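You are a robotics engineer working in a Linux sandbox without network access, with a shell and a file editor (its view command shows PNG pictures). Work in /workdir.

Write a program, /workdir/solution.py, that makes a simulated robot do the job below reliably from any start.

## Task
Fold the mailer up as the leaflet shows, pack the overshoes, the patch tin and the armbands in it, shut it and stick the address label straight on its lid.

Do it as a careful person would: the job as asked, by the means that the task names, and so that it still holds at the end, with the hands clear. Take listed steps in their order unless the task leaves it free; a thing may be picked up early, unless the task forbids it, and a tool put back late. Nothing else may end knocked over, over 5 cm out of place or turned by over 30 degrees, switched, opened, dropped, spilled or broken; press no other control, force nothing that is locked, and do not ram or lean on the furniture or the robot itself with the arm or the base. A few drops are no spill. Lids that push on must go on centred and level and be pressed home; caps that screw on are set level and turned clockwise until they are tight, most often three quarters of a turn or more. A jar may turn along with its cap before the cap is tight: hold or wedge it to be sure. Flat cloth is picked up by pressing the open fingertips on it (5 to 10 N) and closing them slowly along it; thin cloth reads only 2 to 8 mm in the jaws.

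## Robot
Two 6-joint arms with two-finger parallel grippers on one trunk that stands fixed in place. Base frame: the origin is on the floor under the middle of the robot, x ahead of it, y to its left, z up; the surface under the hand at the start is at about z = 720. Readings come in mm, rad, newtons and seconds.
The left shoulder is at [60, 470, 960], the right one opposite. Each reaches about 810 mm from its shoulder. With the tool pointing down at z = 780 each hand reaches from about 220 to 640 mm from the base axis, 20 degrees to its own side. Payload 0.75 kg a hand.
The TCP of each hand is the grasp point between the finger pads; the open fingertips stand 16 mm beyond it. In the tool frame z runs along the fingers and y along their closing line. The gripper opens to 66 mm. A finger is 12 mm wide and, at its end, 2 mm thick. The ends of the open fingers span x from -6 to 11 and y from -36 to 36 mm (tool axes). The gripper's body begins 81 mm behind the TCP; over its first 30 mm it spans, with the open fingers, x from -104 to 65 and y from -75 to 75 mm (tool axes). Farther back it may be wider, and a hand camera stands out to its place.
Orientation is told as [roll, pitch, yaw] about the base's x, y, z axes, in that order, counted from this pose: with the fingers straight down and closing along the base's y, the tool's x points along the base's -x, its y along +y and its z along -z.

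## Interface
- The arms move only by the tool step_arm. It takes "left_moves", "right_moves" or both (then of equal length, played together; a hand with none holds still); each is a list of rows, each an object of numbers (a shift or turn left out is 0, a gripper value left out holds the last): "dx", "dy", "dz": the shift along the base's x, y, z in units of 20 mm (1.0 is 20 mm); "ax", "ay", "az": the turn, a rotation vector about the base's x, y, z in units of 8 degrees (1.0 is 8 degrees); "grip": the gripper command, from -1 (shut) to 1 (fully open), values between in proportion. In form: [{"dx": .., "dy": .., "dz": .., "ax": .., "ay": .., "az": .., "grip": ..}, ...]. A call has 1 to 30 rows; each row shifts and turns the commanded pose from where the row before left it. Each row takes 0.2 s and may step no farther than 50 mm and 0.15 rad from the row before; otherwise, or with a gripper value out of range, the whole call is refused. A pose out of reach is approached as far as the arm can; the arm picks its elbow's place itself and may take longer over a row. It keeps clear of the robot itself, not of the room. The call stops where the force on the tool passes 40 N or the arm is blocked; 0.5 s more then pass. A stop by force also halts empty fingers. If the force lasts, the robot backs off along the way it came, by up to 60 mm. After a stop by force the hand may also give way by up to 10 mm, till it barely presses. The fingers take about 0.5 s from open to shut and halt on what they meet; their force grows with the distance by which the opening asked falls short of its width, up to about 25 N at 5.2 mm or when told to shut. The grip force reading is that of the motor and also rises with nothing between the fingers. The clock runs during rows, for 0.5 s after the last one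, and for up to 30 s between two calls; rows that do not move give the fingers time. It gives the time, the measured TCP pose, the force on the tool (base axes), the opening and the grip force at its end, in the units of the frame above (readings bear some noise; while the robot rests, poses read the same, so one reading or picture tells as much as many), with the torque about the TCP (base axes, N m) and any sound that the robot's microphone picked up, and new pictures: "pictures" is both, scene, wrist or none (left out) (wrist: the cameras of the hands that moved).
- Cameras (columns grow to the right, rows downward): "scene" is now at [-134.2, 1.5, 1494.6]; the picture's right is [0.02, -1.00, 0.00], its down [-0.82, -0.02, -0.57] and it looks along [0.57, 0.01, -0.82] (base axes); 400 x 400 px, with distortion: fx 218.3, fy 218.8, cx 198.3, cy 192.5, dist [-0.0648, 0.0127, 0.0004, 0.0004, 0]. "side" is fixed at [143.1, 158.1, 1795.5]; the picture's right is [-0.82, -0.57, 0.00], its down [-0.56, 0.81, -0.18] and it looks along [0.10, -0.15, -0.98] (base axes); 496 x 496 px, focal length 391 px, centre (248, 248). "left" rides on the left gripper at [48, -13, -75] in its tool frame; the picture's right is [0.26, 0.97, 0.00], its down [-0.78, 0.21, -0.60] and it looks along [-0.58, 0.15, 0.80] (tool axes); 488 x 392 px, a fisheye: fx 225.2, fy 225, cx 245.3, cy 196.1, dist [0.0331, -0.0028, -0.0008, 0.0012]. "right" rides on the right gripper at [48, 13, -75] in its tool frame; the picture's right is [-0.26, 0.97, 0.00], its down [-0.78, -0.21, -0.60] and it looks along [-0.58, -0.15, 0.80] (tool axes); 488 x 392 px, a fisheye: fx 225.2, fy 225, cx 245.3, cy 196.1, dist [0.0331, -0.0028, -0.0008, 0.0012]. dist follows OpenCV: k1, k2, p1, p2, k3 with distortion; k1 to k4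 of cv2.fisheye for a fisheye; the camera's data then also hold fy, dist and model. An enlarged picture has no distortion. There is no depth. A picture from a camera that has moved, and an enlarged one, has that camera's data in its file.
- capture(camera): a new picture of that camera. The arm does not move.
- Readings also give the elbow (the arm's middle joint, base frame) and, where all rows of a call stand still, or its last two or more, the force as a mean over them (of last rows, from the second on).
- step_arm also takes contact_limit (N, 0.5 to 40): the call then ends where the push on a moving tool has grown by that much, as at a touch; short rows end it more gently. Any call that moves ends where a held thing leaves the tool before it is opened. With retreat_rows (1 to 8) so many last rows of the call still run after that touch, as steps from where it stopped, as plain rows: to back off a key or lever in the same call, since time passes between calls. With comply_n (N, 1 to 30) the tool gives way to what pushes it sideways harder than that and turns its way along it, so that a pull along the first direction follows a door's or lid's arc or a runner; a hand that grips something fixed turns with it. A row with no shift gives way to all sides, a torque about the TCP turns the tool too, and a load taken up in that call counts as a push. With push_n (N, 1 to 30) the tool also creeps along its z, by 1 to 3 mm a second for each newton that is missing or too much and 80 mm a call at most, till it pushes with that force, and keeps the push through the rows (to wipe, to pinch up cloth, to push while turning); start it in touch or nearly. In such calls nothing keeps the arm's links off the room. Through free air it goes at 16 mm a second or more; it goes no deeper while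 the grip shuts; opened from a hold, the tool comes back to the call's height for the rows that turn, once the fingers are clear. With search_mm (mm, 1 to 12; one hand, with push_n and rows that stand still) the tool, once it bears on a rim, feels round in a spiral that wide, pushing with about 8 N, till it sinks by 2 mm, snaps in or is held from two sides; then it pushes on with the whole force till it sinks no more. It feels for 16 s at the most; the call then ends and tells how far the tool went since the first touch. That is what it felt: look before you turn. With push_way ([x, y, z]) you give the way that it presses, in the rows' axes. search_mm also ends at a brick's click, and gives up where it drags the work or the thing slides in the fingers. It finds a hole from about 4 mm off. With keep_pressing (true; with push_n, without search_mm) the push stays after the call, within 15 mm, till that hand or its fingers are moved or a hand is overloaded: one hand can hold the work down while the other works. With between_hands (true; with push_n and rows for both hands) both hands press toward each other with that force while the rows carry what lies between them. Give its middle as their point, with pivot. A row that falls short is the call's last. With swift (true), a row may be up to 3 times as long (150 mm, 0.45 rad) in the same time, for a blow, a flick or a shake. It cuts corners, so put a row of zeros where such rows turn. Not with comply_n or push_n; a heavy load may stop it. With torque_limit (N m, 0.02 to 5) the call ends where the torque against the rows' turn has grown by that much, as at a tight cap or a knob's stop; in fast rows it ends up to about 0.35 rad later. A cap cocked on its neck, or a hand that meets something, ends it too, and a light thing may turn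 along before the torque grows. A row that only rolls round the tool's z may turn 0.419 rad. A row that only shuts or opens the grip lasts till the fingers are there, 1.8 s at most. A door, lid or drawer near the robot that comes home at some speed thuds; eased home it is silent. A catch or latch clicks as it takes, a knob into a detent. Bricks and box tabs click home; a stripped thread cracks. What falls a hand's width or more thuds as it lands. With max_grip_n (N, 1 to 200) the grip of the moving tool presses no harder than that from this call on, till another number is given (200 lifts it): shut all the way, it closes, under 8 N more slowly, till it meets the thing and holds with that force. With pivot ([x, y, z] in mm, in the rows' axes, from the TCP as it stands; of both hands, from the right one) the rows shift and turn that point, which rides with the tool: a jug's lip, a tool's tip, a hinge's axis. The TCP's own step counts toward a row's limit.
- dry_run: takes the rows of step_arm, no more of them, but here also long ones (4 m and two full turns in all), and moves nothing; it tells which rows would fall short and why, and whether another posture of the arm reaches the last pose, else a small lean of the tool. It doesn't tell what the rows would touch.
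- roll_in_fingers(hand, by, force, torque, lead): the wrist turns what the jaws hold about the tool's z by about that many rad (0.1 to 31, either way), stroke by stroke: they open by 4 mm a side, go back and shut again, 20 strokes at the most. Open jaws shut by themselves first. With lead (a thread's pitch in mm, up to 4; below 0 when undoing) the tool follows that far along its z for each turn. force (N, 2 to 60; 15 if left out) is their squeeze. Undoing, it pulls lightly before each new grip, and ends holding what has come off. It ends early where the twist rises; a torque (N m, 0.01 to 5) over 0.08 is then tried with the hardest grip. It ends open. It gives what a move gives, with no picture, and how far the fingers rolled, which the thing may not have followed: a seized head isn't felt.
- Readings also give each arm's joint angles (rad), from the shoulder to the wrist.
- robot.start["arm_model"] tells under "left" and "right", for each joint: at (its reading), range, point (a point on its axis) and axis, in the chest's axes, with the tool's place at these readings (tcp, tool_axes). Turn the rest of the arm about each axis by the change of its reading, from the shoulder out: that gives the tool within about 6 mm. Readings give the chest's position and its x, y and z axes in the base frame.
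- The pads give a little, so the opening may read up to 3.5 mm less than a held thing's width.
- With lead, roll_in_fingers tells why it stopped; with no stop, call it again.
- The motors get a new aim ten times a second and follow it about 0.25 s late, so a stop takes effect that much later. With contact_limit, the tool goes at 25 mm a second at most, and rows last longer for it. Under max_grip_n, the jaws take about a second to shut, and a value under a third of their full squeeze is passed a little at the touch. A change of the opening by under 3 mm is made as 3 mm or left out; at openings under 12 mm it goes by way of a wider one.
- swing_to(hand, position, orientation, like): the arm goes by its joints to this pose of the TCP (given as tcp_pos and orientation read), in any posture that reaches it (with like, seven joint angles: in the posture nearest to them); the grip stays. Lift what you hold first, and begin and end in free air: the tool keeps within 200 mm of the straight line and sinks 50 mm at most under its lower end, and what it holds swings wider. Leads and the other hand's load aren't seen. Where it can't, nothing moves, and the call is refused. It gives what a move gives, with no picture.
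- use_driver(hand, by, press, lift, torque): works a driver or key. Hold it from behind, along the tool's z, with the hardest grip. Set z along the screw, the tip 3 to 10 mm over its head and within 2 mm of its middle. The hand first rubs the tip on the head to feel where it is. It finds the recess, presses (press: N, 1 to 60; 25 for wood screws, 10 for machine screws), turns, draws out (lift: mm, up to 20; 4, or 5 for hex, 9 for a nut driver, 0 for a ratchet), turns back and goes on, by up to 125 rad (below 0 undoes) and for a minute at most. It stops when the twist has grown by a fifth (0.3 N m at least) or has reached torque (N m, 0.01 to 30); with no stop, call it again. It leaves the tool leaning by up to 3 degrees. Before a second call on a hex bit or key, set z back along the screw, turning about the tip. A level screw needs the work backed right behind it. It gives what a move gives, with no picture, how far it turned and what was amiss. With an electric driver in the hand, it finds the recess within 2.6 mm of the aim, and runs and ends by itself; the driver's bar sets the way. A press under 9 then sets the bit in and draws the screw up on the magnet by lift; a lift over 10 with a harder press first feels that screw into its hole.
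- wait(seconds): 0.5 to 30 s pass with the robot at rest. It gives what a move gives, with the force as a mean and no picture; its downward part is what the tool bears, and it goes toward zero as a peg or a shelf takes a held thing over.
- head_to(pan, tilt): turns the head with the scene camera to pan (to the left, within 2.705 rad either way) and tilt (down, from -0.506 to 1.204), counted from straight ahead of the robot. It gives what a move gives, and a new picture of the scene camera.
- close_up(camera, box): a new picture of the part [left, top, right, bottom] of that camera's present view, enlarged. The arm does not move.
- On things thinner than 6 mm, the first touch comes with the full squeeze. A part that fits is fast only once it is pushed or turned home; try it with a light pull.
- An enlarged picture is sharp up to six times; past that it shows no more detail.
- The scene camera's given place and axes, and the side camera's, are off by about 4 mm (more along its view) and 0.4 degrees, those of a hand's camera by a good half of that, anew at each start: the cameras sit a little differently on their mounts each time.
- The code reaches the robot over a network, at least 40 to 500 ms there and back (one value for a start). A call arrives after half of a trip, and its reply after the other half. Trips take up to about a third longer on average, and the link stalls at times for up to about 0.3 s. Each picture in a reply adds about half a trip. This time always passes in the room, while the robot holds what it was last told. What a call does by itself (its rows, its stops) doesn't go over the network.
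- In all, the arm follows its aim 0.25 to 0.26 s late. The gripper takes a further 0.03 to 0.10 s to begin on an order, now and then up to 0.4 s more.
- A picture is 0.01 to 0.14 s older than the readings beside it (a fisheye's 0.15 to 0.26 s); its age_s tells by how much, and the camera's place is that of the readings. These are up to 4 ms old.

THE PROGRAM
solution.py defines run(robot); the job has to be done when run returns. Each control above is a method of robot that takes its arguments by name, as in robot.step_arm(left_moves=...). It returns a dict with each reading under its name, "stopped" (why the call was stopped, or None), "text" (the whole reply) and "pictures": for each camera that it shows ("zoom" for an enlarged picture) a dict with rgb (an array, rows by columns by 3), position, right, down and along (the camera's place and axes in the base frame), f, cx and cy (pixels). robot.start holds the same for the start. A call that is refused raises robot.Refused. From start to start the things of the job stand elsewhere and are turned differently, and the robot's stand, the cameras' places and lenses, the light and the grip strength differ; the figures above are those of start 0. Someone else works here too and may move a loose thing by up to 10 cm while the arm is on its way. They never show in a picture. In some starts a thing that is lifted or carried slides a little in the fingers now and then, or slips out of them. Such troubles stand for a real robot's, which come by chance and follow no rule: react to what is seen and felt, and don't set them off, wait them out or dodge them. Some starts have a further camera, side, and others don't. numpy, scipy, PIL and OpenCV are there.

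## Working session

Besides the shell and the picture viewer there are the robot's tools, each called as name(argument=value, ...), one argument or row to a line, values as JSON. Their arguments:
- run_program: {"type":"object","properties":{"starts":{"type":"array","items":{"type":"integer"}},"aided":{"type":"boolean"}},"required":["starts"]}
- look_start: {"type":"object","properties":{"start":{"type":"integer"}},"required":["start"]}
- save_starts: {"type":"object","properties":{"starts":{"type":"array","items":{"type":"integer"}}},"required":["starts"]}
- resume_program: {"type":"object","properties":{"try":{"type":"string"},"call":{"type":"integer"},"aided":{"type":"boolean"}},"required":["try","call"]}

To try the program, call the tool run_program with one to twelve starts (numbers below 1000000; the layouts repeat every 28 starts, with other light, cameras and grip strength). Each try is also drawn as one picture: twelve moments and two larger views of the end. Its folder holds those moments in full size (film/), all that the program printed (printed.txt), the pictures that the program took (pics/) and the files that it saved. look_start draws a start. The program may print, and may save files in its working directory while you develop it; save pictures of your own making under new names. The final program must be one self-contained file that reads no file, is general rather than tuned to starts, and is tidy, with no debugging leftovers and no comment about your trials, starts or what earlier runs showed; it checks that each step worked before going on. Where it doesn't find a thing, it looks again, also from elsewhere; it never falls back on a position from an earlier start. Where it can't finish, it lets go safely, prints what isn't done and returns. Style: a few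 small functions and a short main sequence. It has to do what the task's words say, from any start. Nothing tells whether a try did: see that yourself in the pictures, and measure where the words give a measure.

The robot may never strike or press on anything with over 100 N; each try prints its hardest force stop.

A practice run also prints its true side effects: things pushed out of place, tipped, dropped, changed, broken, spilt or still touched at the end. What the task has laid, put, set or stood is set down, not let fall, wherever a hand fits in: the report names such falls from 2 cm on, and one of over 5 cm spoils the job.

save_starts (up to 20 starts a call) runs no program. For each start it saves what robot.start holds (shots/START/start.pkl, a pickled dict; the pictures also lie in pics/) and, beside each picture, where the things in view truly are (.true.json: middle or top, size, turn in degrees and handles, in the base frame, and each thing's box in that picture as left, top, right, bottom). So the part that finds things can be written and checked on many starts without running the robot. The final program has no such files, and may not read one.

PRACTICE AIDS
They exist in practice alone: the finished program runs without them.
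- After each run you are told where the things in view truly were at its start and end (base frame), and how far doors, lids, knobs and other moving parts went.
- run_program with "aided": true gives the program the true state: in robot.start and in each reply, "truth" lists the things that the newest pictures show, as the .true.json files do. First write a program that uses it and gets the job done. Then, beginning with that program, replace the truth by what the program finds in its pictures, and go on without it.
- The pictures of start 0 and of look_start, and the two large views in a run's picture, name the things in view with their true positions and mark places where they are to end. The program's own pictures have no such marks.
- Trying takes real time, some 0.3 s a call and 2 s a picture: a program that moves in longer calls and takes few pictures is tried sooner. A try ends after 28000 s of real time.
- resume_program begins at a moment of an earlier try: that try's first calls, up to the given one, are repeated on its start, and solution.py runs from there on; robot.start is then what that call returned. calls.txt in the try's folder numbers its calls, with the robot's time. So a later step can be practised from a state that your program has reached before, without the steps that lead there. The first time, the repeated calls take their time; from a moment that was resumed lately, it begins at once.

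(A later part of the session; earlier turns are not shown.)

```bash
cd /workdir && cat src/d_box.py src/e_fold.py src/f_sides.py
```

```text
# ---------------------------------------------------------------- the mailer's panels

MID = 1.5       # height of the card's middle above the table


def both_halves(half):
    return half + [(-u, v) for u, v in half[::-1]]


def make_panels():
    """Each panel: its parent, a point on its crease, the crease's axis, and its outline as it lies flat."""
    panels = {
        "base": (None, (0, 0), (1, 0), both_halves([(93.3, -54), (93.3, 54)])),
        "front": ("base", (0, -54), (-1, 0), both_halves([(5.2, -107.1), (9.1, -111.1), (11.2, -116.7), (90, -116.7), (90, -54)])),
        "back": ("base", (0, 54), (1, 0), both_halves([(90, 54), (90, 117)])),
        "lid": ("back", (0, 117), (1, 0), both_halves([(82.3, 117), (82.3, 221.5)])),
        "flap": ("lid", (0, 221.5), (1, 0), both_halves([(77.2, 221.5), (77.1, 256.7), (75.6, 263.9), (71.7, 270.1), (64, 276), (55.8, 277.8)]))}
    ear = [(90, 57), (135.5, 57), (139.3, 61.1), (139.3, 98.7), (114.8, 113), (90, 114.7)]
    sides = {
        "front ear": ("front", 90, [(u, -v) for u, v in ear]),
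        "back ear": ("back", 90, ear),
        "wing": ("lid", 82.3, [(82.3, 119), (90.5, 120.6), (99.4, 124.3), (108, 130), (118.2, 139.8), (127.6, 151.5), (135.6, 164),
                               (135.5, 195.5), (82.3, 214.7)]),
        "outer": ("base", 93.3, [(93.3, -55.4), (156.6, -55.4), (156.6, 55.4), (93.3, 55.4)]),
        "top": ("outer", 156.6, [(156.6, -51.2), (163.2, -51), (163.2, 51), (156.6, 51.2)]),
        "inner": ("top", 163.2, [(163.2, -51), (223.5, -48), (223.5, 48), (163.2, 51)])}
    for hand, s in SIDE.items():
        for name, (parent, u, outline) in sides.items():
            panels[f"{hand} {name}"] = (parent if parent in panels else f"{hand} {parent}", (s * u, 0), (0, -s),
                                        [(s * a, b) for a, b in outline])
    return panels


PANELS = make_panels()


def panel_poses(place, angles):
    """For each panel, the frame that takes its flat coordinates (w = 0 on the card's middle) into the room."""
    poses = {"base": (place[0] + place[1] @ vec(0, 0, MID), place[1])}
    for name, (parent, point, axis, _) in PANELS.items():
        if parent:
            p, R = poses[parent]
            fold = turn(np.radians(angles.get(name, 0.0)) * vec(*axis, 0))
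            poses[name] = p + R @ (vec(*point, 0) - fold @ vec(*point, 0)), R @ fold
    return poses


MIRROR = np.diag([1.0, -1.0, 1.0])
OTHER = {"left": "right", "right": "left"}


def spot(rig, hand, point, aim, finger=0, opening=None):
    """Fingertip pose at a point of the mailer, told as for the right hand and mirrored for the left.

    aim is as for tool(), with the lid's direction as azimuth 0; finger (1 or -1) puts that finger's inner edge there."""
    s, (at, B) = SIDE[hand], place_of(*rig.blank)
    R = aim if np.ndim(aim) == 2 else tool(*aim)
    R = rot_z(np.radians(rig.blank[2] + 90)) @ (R if s == 1 else MIRROR @ R @ MIRROR)
    opening = rig.arms[hand].opening if opening is None else opening
    return at + B @ (vec(*point) * [s, 1, 1]) - R[:, 1] * s * finger * opening / 2, R


def arc(radius, angle, behind=0.0):
    """Distance from a crease and height of a point on a panel that has been raised by an angle."""
    a = np.radians(angle)
    return radius * np.cos(a) + behind * np.sin(a), MID + radius * np.sin(a) - behind * np.cos(a)


def on_panel(name, angles, u, v, w=0.0):
    """Point of a right-hand panel in the mailer's frame, and the panel's turn in the axes of an aim."""
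    p, R = panel_poses(place_of(0, 0, 0, 0), angles)[name]
    return p + R @ vec(u, v, w), rot_z(-np.pi / 2) @ R @ rot_z(np.pi / 2)


def outward(hand, point):
    """Level vector from a hand's shoulder to a point."""
    return (point - vec(60, -470 * SIDE[hand], 0)) * [1, 1, 0]


def shifted(pose, by):
    return pose[0] + by, pose[1]


def pressing(hand, pose, depth):
    """Where to aim so as to press down at a pose; a pressing arm creeps outward."""
    return shifted(pose, -depth * (vec(0, 0, 1) + 0.3 * unit(outward(hand, pose[0]))))


def touching(rig, hand, u, v, aim):
    """Pose of shut fingertips that rest on the flat card."""
    p, R = spot(rig, hand, (u, v, 3), aim)
    return p + [0, 0, 5 * abs(R[2, 0]) + 2.5 * abs(R[2, 1])], R


def press(rig, depth=12.0, **poses):
    """Come down on these poses from above and press."""
    rig.move(**{hand: [shifted(pose, vec(0, 0, z)) for z in (22, 5)] for hand, pose in poses.items()})
    rig.move(step=6, free=False, **{hand: [shifted(pose, vec(0, 0, -4)), pressing(hand, pose, depth)] for hand, pose in poses.items()})


def backed(pose, mm):
    return shifted(pose, -mm * pose[1][:, 2])


def leave(rig, hand, back=0.0, up=0.0):
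    """Draw a hand back along its fingers and upward, and take it aside."""
    rig.move(step=15, **{hand: shifted(backed(rig.arms[hand].pose(), back), vec(0, 0, up))})
    rig.swing(**{hand: spot(rig, hand, (265, -40, 200), (0, 0, 60))})


def hold(rig, hand, u, v, aim, depth=12.0):
    """Press the card to the table with shut fingertips."""
    pose = touching(rig, hand, u, v, aim)
    rig.grip(**{hand: 0})
    rig.swing(**{hand: shifted(backed(pose, 50), vec(0, 0, 70))})
    press(rig, depth, **{hand: pose})


def room(rig, place, outline):
    """How far an outline in the mailer's frame stays from the other things on the table."""
    at, B = place_of(*place)
    points = outline @ B[:2, :2].T + at[:2]
    gaps = []
    for x, y, yaw, length, width in rig.obstacles.values():
        off = np.abs((points - [x, y]) @ rot_z(np.radians(yaw))[:2, :2]) - [length / 2, width / 2]
        gaps.append((np.linalg.norm(np.maximum(off, 0), axis=1) + np.minimum(off.max(1), 0)).min())
    return min(gaps)


def best_place(rig, wish, reach, outline):
    """The place near a wished one that leaves an outline most room."""
    def worth(place):
        off = np.abs(place - wish)
        return min(room(rig, place, outline), 30) - 0.25 * off[0] - 0.04 * off[1] - 0.6 * off[2]
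    return max((wish + [x, y, yaw] for x in range(reach[0], reach[1] + 1, 6) for y in range(-160, 200, 4) for yaw in (-6, -3, 0, 3, 6)), key=worth)


def firm_point(rig, hand):
    """A point of the flat blank on a hand's own side, well away from its cuts."""
    def depth(point):
        return min(14, max(cv2.pointPolygonTest(np.float32(panel[3]), tuple(point), True) for panel in PANELS.values()))
    B = place_of(*rig.blank)[1]
    return max(((B.T @ vec(x, -y * SIDE[hand], 0))[:2] for y in (105, 115, 90, 125, 80) for x in (75, 85, 95, 65)), key=depth)


def drag(rig, goal, points, outline):
    """Slide the mailer to a place with the shut fingertips of both hands, set on these points of it."""
    def tips(place):
        at, B = place_of(*place)
        return {hand: (at + B @ vec(*points[hand], 3), tool(0, 0, -90 * s)) for hand, s in SIDE.items()}

    def route(by):
        return np.vstack([np.linspace(rig.blank, by, 5)[1:], np.linspace(by, goal, 5)[1:]])

    middle = (rig.blank + goal) / 2
    turns = (rig.blank[2], middle[2], goal[2])
    by = max((vec(middle[0] + x, middle[1] + y, yaw) for x in (-30, -15, 0, 15, 30) for y in range(-45, 46, 15) for yaw in turns),
             key=lambda by: np.mean([min(room(rig, place, outline), 15) for place in route(by)]) - 0.01 * np.abs(by - middle).sum())
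    note('route', goal, [round(room(rig, place, outline)) for place in route(by)])
    rig.grip(left=0, right=0)
    start = tips(rig.blank)
    rig.swing(**{hand: shifted(pose, vec(0, 0, 100)) for hand, pose in start.items()})
    press(rig, 7, **start)
    first = {hand: rig.arms[hand].pose()[0] - start[hand][0] for hand in SIDE}
    way = [tips(place) for place in route(by)]
    rig.move(step=8, free=False, down=True, **{hand: [pressing(hand, w[hand], 7) for w in way] for hand in SIDE})
    for _ in range(2):
        lag = {hand: (way[-1][hand][0] + first[hand] - rig.arms[hand].pose()[0]) * [1, 1, 0] for hand in SIDE}
        if max(np.linalg.norm(d) for d in lag.values()) > 3:
            rig.move(step=5, free=False, down=True, **{hand: shifted(rig.arms[hand].goal, lag[hand]) for hand in SIDE})
    rig.move(step=10, **{hand: [shifted(rig.arms[hand].pose(), vec(0, 0, z)) for z in (3, 100)] for hand in SIDE})
    rig.blank = np.array(goal, float)


def lift(rig, hand, height=40.0):
    """Raise a hand straight up from where it is."""
    rig.move(step=10, **{hand: shifted(rig.arms[hand].pose(), vec(0, 0, height))})


def pushing(hand, pose, force):
    """Where to aim so as to push with a force at a pose; an arm is softest round its waist."""
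    across = np.cross(vec(0, 0, 1), unit(outward(hand, pose[0])))
    return shifted(pose, force + 2.3 * (force @ across) * across)


def pry(rig, hand, point, radius, aim, upto=40, force=7.0):
    """Raise a flat panel by pushing its edge toward the other hand. point(d, z) lies d from the crease at height z."""
    def at(d, z):
        return spot(rig, hand, point(d, z), aim, -1)

    other = rig.arms[OTHER[hand]]
    held = other.goal
    push = force * unit((other.pose()[0] - at(radius, 0)[0]) * [1, 1, 0])
    rig.move(**{hand: [at(radius + 8, 30), at(radius + 8, 6)]})
    rig.move(step=5, free=False, down=True, **{hand: [at(radius + 8, -3), at(radius, -3), pushing(hand, at(radius, -2), push)],
                                               other.hand: [held, held, pushing(other.hand, held, -0.45 * push)]})
    rig.move(step=8, free=False, **{hand: [pushing(hand, at(*arc(radius, angle, 2)), push) for angle in range(8, upto + 1, 8)]})
    rig.move(free=False, down=True, **{other.hand: held})
# ---------------------------------------------------------------- folding

FLAT = rim(CUT, 8.0)[0][:, :2]


def lay_straight(rig):
    """Turn the flat blank to face the robot, with room for a finger beside its left end."""
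    goal = best_place(rig, vec(305, 0, -90), (-24, 24), np.vstack([FLAT, [(-250, -12), (-250, 12), (-185, 165), (-185, 195)]]))
    drag(rig, goal, {hand: firm_point(rig, hand) for hand in SIDE}, FLAT)


def move_ahead(rig):
    """Slide the mailer away from the robot's deck, so that the hands can get at its front."""
    goal = best_place(rig, vec(384, 0, -90), (-6, 6), FLAT[np.abs(FLAT[:, 1]) < 120])
    drag(rig, goal, {hand: (125 * s, -28) for hand, s in SIDE.items()}, FLAT[np.abs(FLAT[:, 1]) < 120])


def raise_back_wall(rig):
    """Pry the lid's left wing up, take it in the jaws and stand the back wall up by it."""
    def left(*args):
        return spot(rig, "left", *args)

    def wing(back, fold, depth=25):
        p, R = on_panel("right wing", {"back": back, "right wing": fold}, 82.3 + depth, 178)
        return left(p, R @ rot_z(np.radians(back / 10)) @ tool(90, 90, 0))

    rig.grip(left=66)
    rig.swing(left=left((145, 180, 70), (90, 12, 0), -1))
    hold(rig, "right", 30, 180, (70, 33, 70))
    look(rig)
    pry(rig, "left", lambda d, z: (82.3 + d, 180, z), 53.3, (90, 12, 0))
    rig.move(left=[left((135, 180, 45), (90, 25, 0), -1), left((152, 180, 15), (90, 55, 0), -1)])
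    look(rig)
    rig.move(left=left((148, 178, 4), (90, 55, 0), -1))
    rig.move(step=8, free=False, left=left((104, 178, 3), (90, 55, 0), -1))
    lift(rig, "right")
    hold(rig, "right", 20, -5, (0, 10, -90))
    look(rig)
    rig.move(step=5, free=False, jaws={"left": 14}, left=wing(0, 44))
    rig.grip(left=0)
    rig.move(step=10, free=False, left=[wing(b, 44 - 0.8 * b) for b in range(10, 81, 10)])
    rig.call("wait", seconds=8)
    rig.move(step=10, free=False, left=[wing(65, -10), wing(50, 0)])
    rig.grip(left=25)
    rig.angles["back"] = 38
    rig.move(left=wing(50, 3, 85))
    leave(rig, "left", 20, 30)
    leave(rig, "right", 20, 80)


def on_wall(rig, wall, angle, u, radius, aim, finger=0):
    """Pose of the left fingertips on the outer face of the front or back wall."""
    v = (54 + radius) * (1 if wall == "back" else -1)
    return spot(rig, "left", on_panel(wall, {wall: angle}, u, v, -5)[0], aim, finger)


def raise_front_wall(rig):
    """Pry the front wall up and push it upright."""
    def edge(d, z, u=50):
        return spot(rig, "left", (u, -54 - d, z), (58, 14, -90), -1)

    rig.grip(left=62)
    rig.swing(left=edge(70, 110, 30))
    hold(rig, "right", 3, 5, (105, 36, -100), 19)
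    look(rig)
    pry(rig, "left", lambda d, z: (29, -54 - d, z), 62.7, (0, 10, -90), force=8)
    rep(rig,'pried','left',-1)
    rig.move(left=[edge(62, 48, 35), edge(70, 35), edge(69, 9)])
    look(rig)
    rig.move(step=6, free=False, jaws={"left": 40}, left=[edge(*vec(*arc(63, a)) - (4 - a / 8, 14)) for a in (25, 40, 55, 70, 85, 103)])
    rig.call("wait", seconds=2)
    rep(rig,'up','left',-1)
    rig.move(left=[edge(20, 50), edge(50, 50), edge(50, 90)])
    rig.angles["front"] = 50
    leave(rig, "right", 20, 80)


def set_crease(rig, wall, way, last):
    """Push a wall far over and keep it there, so that it will stand upright by itself."""
    arm = rig.arms["left"]
    rig.move(step=10, free=False, left=way)
    rep(rig, 'over', 'left')
    lead = vec(0, 0, -8)
    for _ in range(8):
        rig.move(step=5, free=False, left=shifted(last, lead))
        rig.call("wait", seconds=0.8)
        off = last[0] - arm.pose()[0]
        lead = np.clip(lead + np.clip([0.5, 0.5, 1.5] * off, -7, 7), [-12, -12, -30], [12, 12, 0])
        note(where(rig,'left'),lead)
    rep(rig, 'held', 'left')
    rig.move(step=8, free=False, left=shifted(arm.pose(), vec(0, 0, 15)))
    rig.move(step=15, free=False, left=way[-3::-1])
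    rig.angles[wall] = 86


def crease_walls(rig):
    def way():
        return [on_wall(rig, "back", *w) for w in (
            (50, 66, 122, (102, 55, 130)), (75, 66, 115, (113, 52, 143)), (90, 64, 110, (120, 49, 147)), (105, 62, 100, (123, 47, 147)),
            (120, 60, 86, (121, 40, 150)), (133, 58, 70, (119, 37, 153)), (143, 56, 58, (118, 31, 156)))]

    outside = on_wall(rig, "back", 28, 165, 135, (90, 64, 90))
    rig.grip(left=0)
    rig.swing(left=shifted(outside, vec(0, 0, 40)))
    hold(rig, "right", 0, -28, (0, 29, -120), 16)
    look(rig)
    rig.move(step=10, left=[outside, on_wall(rig, "back", 28, 66, 135, (90, 64, 90))])
    rig.move(step=10, free=False, left=way()[:4])
    rig.call("wait", seconds=2)
    rig.move(step=15, left=way()[2::-1])
    lift(rig, "right", 25)
    hold(rig, "right", 160, -16, (30, 40, 75), 22)
    look(rig)
    set_crease(rig, "back", way(), on_wall(rig, "back", 149, 55, 57, (110, 29, 155)))
    leave(rig, "left", 120)
    look(rig); checkpoint(rig,'back')
    rig.grip(left=34)
    way = [on_wall(rig, "front", a, 42, r, (5, lean, -85), -1) for a, r, lean in (
        (38, 62, 10), (55, 55, 12), (75, 52, 15), (100, 52, 20), (125, 54, 25), (140, 56, 28))]
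    rig.swing(left=shifted(way[0], vec(0, 0, 70)))
    rig.move(left=way[0])
    set_crease(rig, "front", way, on_wall(rig, "front", 149, 42, 56, (5, 28, -85), -1))
    leave(rig, "left", 0, 90)
    leave(rig, "right", 20, 80)


# the fingertips' way round an ear: the wall's and the ear's angle, their place on the ear, and their aim
EAR_WAYS = {
    "back": ((84, -36, 44, 38, (104, 34, 95)), (85, 0, 44, 38, (80, 30, 82)), (86, 35, 43, 34, (75, 29, 88)), (85, 70, 42, 30, (70, 37, 79)),
             (80, 105, 41, 28, (69, 48, 62)), (72, 135, 40, 28, (67, 56, 63)), (67, 158, 40, 28, (67, 59, 60))),
    "front": tuple((tilt, angle, 41, height, (100, 9, 180)) for tilt, angle, height in (
        (84, -36, 38), (85, 0, 34), (86, 35, 30), (85, 70, 28), (80, 105, 28), (72, 135, 28), (67, 158, 28)))}


def on_ear(rig, hand, wall, tilt, angle, radius, height, aim):
    """Pose of the fingertips on the outer face of an ear."""
    name, v = f"right {wall} ear", (54 + height) * (1 if wall == "back" else -1)
    return spot(rig, hand, on_panel(name, {wall: tilt, name: angle}, 90 + radius, v, -6)[0], aim)


def fold_ear(rig, hand, wall):
    """Swing an ear round its crease and keep it there for a while."""
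    way = [on_ear(rig, hand, wall, *w) for w in EAR_WAYS[wall]]
    over = [on_ear(rig, hand, wall, tilt, angle, 50, 62, aim) for tilt, angle, _, _, aim in EAR_WAYS[wall][2::-1]]
    rig.swing(**{hand: shifted(over[0], vec(0, 0, 50))})
    rig.move(step=15, **{hand: over + way[:1]})
    rig.move(step=8, free=False, **{hand: way[1:]})
    rig.call("wait", seconds=6)
    rep(rig,wall+' ear',hand)
    rig.move(step=12, **{hand: way[-2:1:-1] + [shifted(over[0], vec(0, 0, 50))]})
    rig.angles[f"{hand} {wall} ear"] = 90
    look(rig)


def brace(rig, hand):
    """Press the base down with a hand that also keeps the front and back wall from tipping inward."""
    way = [spot(rig, hand, point, (90, 25, -90)) for point in ((60, -52, 140), (32, -40, 55), (25, -27, 20), (25, -15, 12), (25, -15, 5))]
    rig.grip(**{hand: 0})
    rig.swing(**{hand: way[0]})
    rig.move(step=12, **{hand: way[1:3]})
    rig.move(step=4, jaws={hand: 30}, **{hand: way[3]})
    rig.move(step=6, free=False, **{hand: pressing(hand, way[4], 16)})
    return way


def set_walls_upright(rig):
    back = [on_wall(rig, "back", a, u, 108, (112, 60, 121)) for a, u in ((52, 170), (52, 63), (93, 63))]
    front = [on_wall(rig, "front", a, u, 48, (100, 35, 91)) for a, u in ((45, 130), (45, 72), (92, 72))]
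    for way in (front, back):
        leave(rig, "left", 20, 30)
        rig.swing(left=shifted(way[0], vec(0, 0, 50)))
        rig.move(step=10, free=False, left=way + way[1::-1])
    rig.angles.update(back=90, front=90)
    look(rig)


def fold_ears(rig):
    for hand in ("right", "left"):
        way = brace(rig, OTHER[hand])
        look(rig)
        rig.grip(**{hand: 0})
        for wall in EAR_WAYS:
            fold_ear(rig, hand, wall)
        leave(rig, hand, 20, 30)
        rig.move(step=10, jaws={OTHER[hand]: 0}, **{OTHER[hand]: way[3]})
        rig.move(**{OTHER[hand]: way[2::-1]})
        leave(rig, OTHER[hand])


def lift_side(rig, hand):
    """Pry the end of a side wall off the table."""
    aim = (90, 12, 0)
    rig.grip(**{hand: 66})
    rig.swing(**{hand: spot(rig, hand, (232, 0, 110), aim, -1)})
    look(rig)
    pry(rig, hand, lambda d, z: (160 + d, 0, z), 63.5, aim, upto=48)
    rig.call("wait", seconds=2)
    rep(rig,'side pried',hand,-1)
    rig.move(**{hand: [spot(rig, hand, point, aim, -1) for point in ((222, 0, 55), (228, 0, 110))]})
    rig.angles.update({hand + " top": 10, hand + " inner": 10})


def on_side(rig, hand, outer, roll, radius, off, lean, opening, lower=0):
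    """Pose with the inner fingertip at the underside of a side's inner wall."""
    angles = {"right outer": outer, "right top": roll / 2, "right inner": roll / 2}
    point = on_panel("right inner", angles, 163.2 + radius, -8, -off)[0] + vec(0.35, 0, -1) * lower
    return spot(rig, hand, point, tool(0, 9, 0) @ DOWN @ tool(90, lean, 180), -1, opening)


def roll_side(rig, hand):
    """Stand an outer wall up, roll the inner wall over the ears, and pinch the two until the tabs click."""
    def go(opening, *way, step=8):
        rig.move(step=step, free=False, jaws={hand: opening}, **{hand: [on_side(rig, hand, *w) for w in way]})
        rep(rig,str(way[-1][:2]),hand,-1)

    start = on_side(rig, hand, 0, 22, 72, 0, 15, 0, 17)
    rig.grip(**{hand: 0})
    rig.swing(**{hand: shifted(start, vec(0, 0, 90))})
    rig.move(**{hand: start})
    go(0, (0, 25, 60, 1, 15, 0, 14), (3, 48, 60, 1, 15, 0, 14), (12, 70, 60, 1, 15, 0, 14), (28, 85, 60, 1, 15, 0, 14), (48, 90, 46, 3, 15, 0))
    go(66, (58, 92, 45, 3, 15, 66), step=3)
    go(66, (75, 95, 44, 2, 12, 66), (90, 102, 43, 2, 10, 66), (92, 120, 43, 2, 6, 66))
    go(32, (92, 138, 43, 2, 3, 46), (91, 155, 44, 2, 0, 32), step=4)
    go(8, (90, 180, 44, 2, 0, 8), step=3)
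    rig.grip(**{hand: 0})
    rep(rig,'pinched',hand,-1)
```

```bash
cd /workdir && cat src/c_vis.py
```

```text
# ---------------------------------------------------------------- cameras and edges

AXES = ("right", "down", "along")


def project(pic, points):
    """Pixel positions of points."""
    d = np.asarray(points, float) - pic["position"]
    x, y, z = (d @ pic[k] for k in AXES)
    k = pic.get("dist")
    if pic.get("model") == "fisheye":
        r = np.hypot(x, y) + 1e-9
        t = np.arctan2(r, z)
        s = t * (1 + t**2 * (k[0] + t**2 * (k[1] + t**2 * (k[2] + t**2 * k[3])))) / r
    else:
        z = np.maximum(z, 1e-3)
        r2 = np.minimum((x * x + y * y) / (z * z), 3.0)
        s = (1.0 if k is None else 1 + r2 * (k[0] + r2 * k[1])) / z
    return np.stack([pic["cx"] + pic["f"] * s * x, pic["cy"] + pic.get("fy", pic["f"]) * s * y], -1)


def nudged(pic, by):
    """The same picture with its camera shifted (mm) and turned (degrees)."""
    R = turn(np.radians(by[3:6]))
    return {**pic, "position": pic["position"] + by[:3], **{k: R @ pic[k] for k in AXES}}


def carried(pic, pose):
    """A picture whose camera is given in the frame 'pose', with the camera in the outer frame."""
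    return {**pic, "position": pose[0] + pose[1] @ pic["position"], **{k: pose[1] @ pic[k] for k in AXES}}


def inverse(pose):
    return -pose[1].T @ pose[0], pose[1].T


def sample(image, at):
    """Image values at pixel positions; NaN outside."""
    if image.ndim == 3:
        return np.stack([sample(image[..., k], at) for k in range(image.shape[2])], -1)
    return map_coordinates(image, [at[..., 1], at[..., 0]], order=1, cval=np.nan)


def smooth(pic):
    if "smooth" not in pic:
        pic["smooth"] = cv2.GaussianBlur(pic["rgb"].astype(np.float32), (0, 0), 0.7)
    return pic["smooth"]


def tealness(rgb):
    """About 0.25 on the card, near 0 on grey and black things, about -0.35 on wood."""
    return (rgb[..., 1] - rgb[..., 0]) / (rgb[..., 1] + rgb[..., 0] + 12)


def seek_edges(pic, points, along, outward, reach, score):
    """Search across model edges for the best step in the picture: its place, the direction searched, and success."""
    at = project(pic, points)
    t = project(pic, points + along) - at
    n = unit(np.c_[t[:, 1], -t[:, 0]])
    n *= np.where(((project(pic, points + outward) - at) * n).sum(1) < 0, -1, 1)[:, None]
    s = np.arange(-reach - 3, reach + 3.1, 0.5)
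    strip = sample(smooth(pic), at[:, None] + s[:, None] * n[:, None])
    s = s[6:-6]
    step = np.nan_to_num(score(strip[:, :-12], strip[:, 4:-8], strip[:, 8:-4], strip[:, 12:]))
    step *= 1 - 0.4 * np.abs(s) / reach
    best = step.max(1)
    weight = np.maximum(step - 0.6 * best[:, None], 0) * (np.abs(s - s[step.argmax(1), None]) < 2)
    return at + ((weight @ s) / (weight.sum(1) + 1e-9))[:, None] * n, n, best > 1


def card_to_wood(deep, inner, outer, far):
    return (tealness(inner) - tealness(outer)) / 0.1 * (tealness(deep) > 0.08) * (tealness(far) < -0.12)


def dark_to_light(deep, inner, outer, far):
    return np.linalg.norm(outer - inner, axis=-1) / 10 * (deep.max(-1) < 100) * (outer.max(-1) > inner.max(-1))


def fit_edges(views, guess, spread, reaches, score):
    """Fit parameters to edges. views(x) lists (picture, points, along, outward); spread is the guess's uncertainty.

    Gives the parameters, the square root of their information, and the count of edge points that agree."""
    x = guess = np.array(guess, float)
    for reach in reaches:
        found = [seek_edges(*view, reach, score) for view in views(x)]

        def misfit(x):
            off = [((project(view[0], view[1][ok]) - at[ok]) * n[ok]).sum(1) for view, (at, n, ok) in zip(views(x), found)]
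            return np.concatenate(off)

        for _ in range(3):
            off = misfit(x)
            slope = np.stack([(misfit(x + 0.01 * e) - off) / 0.01 for e in np.eye(len(x))], 1)
            weight = 1 / np.sqrt(1 + (off / max(0.5, reach / 5)) ** 2)
            A = np.vstack([slope * weight[:, None], np.diag(1 / np.asarray(spread, float))])
            x = x - np.linalg.lstsq(A, np.r_[off * weight, (x - guess) / spread], rcond=None)[0]
    return x, np.linalg.qr(slope * weight[:, None], mode="r"), int((np.abs(misfit(x)) < 1).sum())


def top_view(pic, xs, ys, z):
    """The picture as seen from above on a level plane, indexed [x, y]."""
    x, y = np.meshgrid(xs, ys, indexing="ij")
    return sample(smooth(pic), project(pic, np.stack([x, y, np.full_like(x, z)], -1)))


def scene_zoom(rig, point, half):
    """An enlarged picture of the head's camera around a point, with its calibrated pose."""
    whole = rig.scene
    u, v = project(whole, point)
    size = whole["rgb"].shape[0]
    w = np.clip(whole["f"] * half / ((point - whole["position"]) @ whole["along"]), size / 12, size / 2)
    u, v = np.clip([u, v], w, size - w)
    box = [int(round(k)) for k in (u - w, v - w, u + w, v + w)]
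    return nudged(rig.call("close_up", camera="scene", box=box)["pictures"]["zoom"], rig.scene_error)


def hand_picture(rig, hand):
    """A picture of a hand's camera, with the camera given from the fingertips in tool axes."""
    reply = rig.call("wait", seconds=0.5)
    pic = rig.call("capture", camera=hand)["pictures"][hand]
    R = Rotation.from_euler("xyz", reply[hand + "_orientation"]).as_matrix() @ DOWN
    return carried(pic, inverse((reply[hand + "_tcp_pos"] + R @ TIP, R)))


def hand_look(rig, hand):
    """A picture of a hand's camera, with its calibrated pose."""
    arm = rig.arms[hand]
    pic = nudged(hand_picture(rig, hand), arm.mount)
    return carried(pic, arm.pose())


# ---------------------------------------------------------------- the flat blank, and calibration on it

SHEET = 722.0   # height at which the flat card's edges show
HALF_CUT = [(0, -106), (5.2, -107.1), (9.1, -111.1), (11.2, -116.7), (90, -116.7), (92, -114.5), (114.7, -113),
            (139.3, -98.6), (139.3, -61.1), (135.5, -57), (156.7, -55.4), (156.8, -51.2), (223.4, -48), (223.5, -39),
            (226.4, -36.5), (226.4, -20), (223.5, -17), (223.5, 17), (226.4, 20), (226.4, 36.5), (223.5, 39),
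            (223.4, 48), (156.8, 51.2), (156.7, 55.4), (135.5, 57), (139.3, 61.1), (139.3, 98.8), (114.8, 113),
            (91.7, 114.7), (90.5, 120.6), (99.4, 124.3), (108, 130), (118.2, 139.8), (127.6, 151.5), (135.6, 164),
            (135.5, 195.5), (82.8, 214.7), (82.6, 221.6), (77.2, 222), (77.1, 256.7), (75.6, 263.9), (71.7, 270.1),
            (64, 276), (55.8, 277.8)]
CUT = np.array(HALF_CUT + [(-u, v) for u, v in HALF_CUT[:0:-1]], float)
SLOTS = [np.array([(84.1, 17.1), (84.1, 39.5), (88.8, 39.5), (88.8, 17.1)]) * [a, b] for a in (1, -1) for b in (1, -1)]


def place_of(x, y, yaw, z=TABLE):
    """Frame of the mailer: u to its right, v toward the lid, w up from the table; yaw in degrees."""
    return vec(x, y, z), rot_z(np.radians(yaw))


def rim(polygon, step=4.0, hole=False):
    """Points along a flat polygon's sides, with the sides' directions and outward normals."""
    after = np.roll(polygon, -1, 0)
    sense = np.sign((polygon[:, 0] * after[:, 1] - after[:, 0] * polygon[:, 1]).sum()) * (-1 if hole else 1)
    rows = []
    for a, b in zip(polygon, after):
        n, t = int(np.linalg.norm(b - a) / step), unit(b - a)
        rows += [[(*(a + (k + 0.5) / n * (b - a)), 0), (*t, 0), (t[1] * sense, -t[0] * sense, 0)] for k in range(n)]
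    return np.array(rows).transpose(1, 0, 2)


def put(edges, pose):
    return edges[0] @ pose[1].T + pose[0], edges[1] @ pose[1].T, edges[2] @ pose[1].T


BLANK_EDGES = np.concatenate([rim(CUT)] + [rim(slot, hole=True) for slot in SLOTS], 1)


def finger_edges(gap):
    """The three straight outlines of each finger that its camera sees, from the fingertips."""
    lines = [((4.87, 2.5, 0), (8.2, 16.8, -40), (1, 1, 0)), ((4.87, 0, 0), (-9.7, 0, 0), (0, -1, 1)),
             ((-4.84, 0, 0), (-17.9, 4.9, -50), (-1, -1, 0))]
    rows = [np.array([vec(*a) + t * vec(*d) + [0, gap / 2, 0], unit(vec(*d)), unit(vec(*n))]) * [1, s, 1]
            for s in (1, -1) for a, d, n in lines for t in np.linspace(0.15, 0.9, 7)]
    return np.array(rows).transpose(1, 0, 2)


def search_blank(pic):
    """Rough place of the flat blank in a picture, and how well it fits."""
    xs, ys = np.arange(-100.0, 900, 5), np.arange(-700.0, 700, 5)
    teal = np.nan_to_num(tealness(top_view(pic, xs, ys, SHEET)))
    votes = ((teal > 0.08) * 1.0 - (teal < -0.12)).astype(np.float32)
    best = (-np.inf,)
    for yaw in range(-180, 180, 3):
        shape = np.zeros((129, 129), np.uint8)
        corners = CUT @ rot_z(np.radians(yaw))[:2, :2].T / 5 + 64
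        cv2.fillPoly(shape, [np.round(corners[:, ::-1] * 16).astype(np.int32)], 1, shift=4)
        pattern = 2.0 * shape - cv2.dilate(shape, np.ones((7, 7), np.uint8))
        match = cv2.matchTemplate(votes, pattern.astype(np.float32), cv2.TM_CCORR) / np.abs(pattern).sum()
        i, j = np.unravel_index(match.argmax(), match.shape)
        best = max(best, (match[i, j], xs[i + 64], ys[j + 64], yaw))
    return vec(*best[1:]), best[0]


def fit_blank(pics, guess, reaches=(10, 5, 3)):
    def views(x):
        return [(pic, *put(BLANK_EDGES, place_of(*x, SHEET))) for pic in pics]
    x, _, count = fit_edges(views, guess, [20, 20, 8], reaches, card_to_wood)
    return x, count


def camera_on_blank(pics, blank, spread, reaches):
    """Pose of a camera in the blank's frame, from its pictures of the blank, and that pose's weight."""
    pics = [carried(pic, inverse(place_of(*blank, SHEET))) for pic in pics]
    x, weight, count = fit_edges(lambda x: [(nudged(pic, x), *BLANK_EDGES) for pic in pics], np.zeros(6), spread,
                                 reaches, card_to_wood)
    return (nudged(pics[0], x), weight) if count > 70 else None


def camera_misfit(pic, blank, seen):
    pic = carried(pic, inverse(place_of(*blank, SHEET)))
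    axes, seen_axes = (np.stack([p[k] for k in AXES], 1) for p in (pic, seen[0]))
    off = np.r_[pic["position"] - seen[0]["position"], np.degrees(turn_of(axes @ seen_axes.T))]
    noise = np.diag([0.3, 0.3, 0.3, 0.1, 0.1, 0.1]) ** 2 + np.linalg.inv(seen[1].T @ seen[1] + 1e-6 * np.eye(6))
    return np.linalg.solve(np.linalg.cholesky(noise), off)


def solve_errors(rig, blank, scene_pics, shots):
    """One fit of the blank's place and of the errors of both arms and all cameras. shots: (hand, q, gap, picture)."""
    scene = camera_on_blank(scene_pics, blank, [8, 8, 8, 0.8, 0.8, 0.8], (6, 3, 3))
    seen, mounts = [], {}
    for hand, arm in rig.arms.items():
        own = [(q, gap, pic) for h, q, gap, pic in shots if h == hand]
        mounts[hand] = fit_edges(lambda x: [(nudged(pic, x), *finger_edges(gap)) for _, gap, pic in own], np.zeros(6),
                                 [4, 4, 4, 0.3, 0.3, 0.3], (14, 6, 3), dark_to_light)[:2]
        for q, _, pic in own:
            fit = camera_on_blank([carried(nudged(pic, mounts[hand][0]), arm.pose(q))], blank, [15, 15, 15, 5, 5, 5],
                                  (40, 25, 12, 6, 3, 3))
            if fit:
                seen.append((hand, q, pic, fit))
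    if scene is None or any(sum(s[0] == hand for s in seen) < 4 for hand in SIDE):
        return None
    spread = np.r_[[30, 30, 10], [4, 4, 4, 0.4, 0.4, 0.4], ([1.5, 1, 1, 4, 3, 3] + [4] * 3 + [0.5] * 3 + [3] * 3 + [0.3] * 3) * 2]
    start = np.r_[blank, np.zeros(42)]

    def misfit(x):
        out = [(x - start) / spread, camera_misfit(nudged(scene_pics[0], x[3:9]), x[:3], scene)]
        for k, (hand, arm) in enumerate(rig.arms.items()):
            arm.set_errors(x[9 + 18 * k:27 + 18 * k])
            out.append(mounts[hand][1] @ (arm.mount - mounts[hand][0]) / 2)
        for hand, q, pic, fit in seen:
            arm = rig.arms[hand]
            out.append(camera_misfit(carried(nudged(pic, arm.mount), arm.pose(q)), x[:3], fit))
        return np.concatenate(out)

    x = least_squares(misfit, start, x_scale=spread, max_nfev=8).x
    x = least_squares(misfit, x, x_scale=spread, loss="soft_l1", f_scale=2, max_nfev=8).x
    left_over = np.sqrt(np.mean(misfit(x)[len(x):] ** 2))
    rig.scene_error = x[3:9]
    note("calibration", len(seen), round(left_over, 2), x[:9], "\n", x[9:27], "\n", x[27:])
    return x[:3] if left_over < 3 else None


REST = {"left": (vec(270, 470, 960), tool()), "right": (vec(270, -470, 960), tool())}
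# fingertips from the blank's middle (x, y to the hand's own side, z), and the tool's azimuth, lean and yaw
SURVEY = [((70, 170, 170), (0, 0, 0)), ((40, 130, 130), (110, 35, 60)), ((30, 90, 110), (70, 22, 110)),
          ((60, 150, 120), (120, 45, 140)), ((110, 130, 150), (10, 30, 40)), ((90, 100, 120), (60, 20, -30)),
          ((40, 170, 200), (60, 0, 70))]


def calibrate(rig):
    """Find the blank and take the arms' and cameras' errors from pictures of it."""
    rig.swing(**REST)
    rig.scene = rig.call("head_to", pan=0.0, tilt=1.0)["pictures"]["scene"]
    rig.scene_error = np.zeros(6)
    blank, match = search_blank(scene_zoom(rig, vec(380, 0, TABLE), 480))
    note("search", blank, match)
    at, R = place_of(*blank)
    blank, _ = fit_blank([scene_zoom(rig, at + R @ vec(0, 80, 0), 290)], blank)
    tiles = [scene_zoom(rig, at + R @ vec(u, v, 0), 150) for u, v in ((-120, 10), (120, 10), (0, 190))]
    shots = []
    for hand, s in SIDE.items():
        for (x, y, z), (toward, lean, yaw) in SURVEY:
            goal = vec(320 + x, 0.5 * blank[1] - s * y, TABLE + z), tool(s * toward, lean, s * yaw)
            if rig.arms[hand].solve(*goal) is not None:
                rig.swing(**{hand: goal})
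                pic = hand_picture(rig, hand)
                shots.append((hand, rig.arms[hand].q, rig.arms[hand].gap, pic))
        rig.swing(**{hand: REST[hand]})
    blank = solve_errors(rig, blank, tiles, shots)
    for arm in rig.arms.values():
        arm.goal = arm.pose()
    return blank
```

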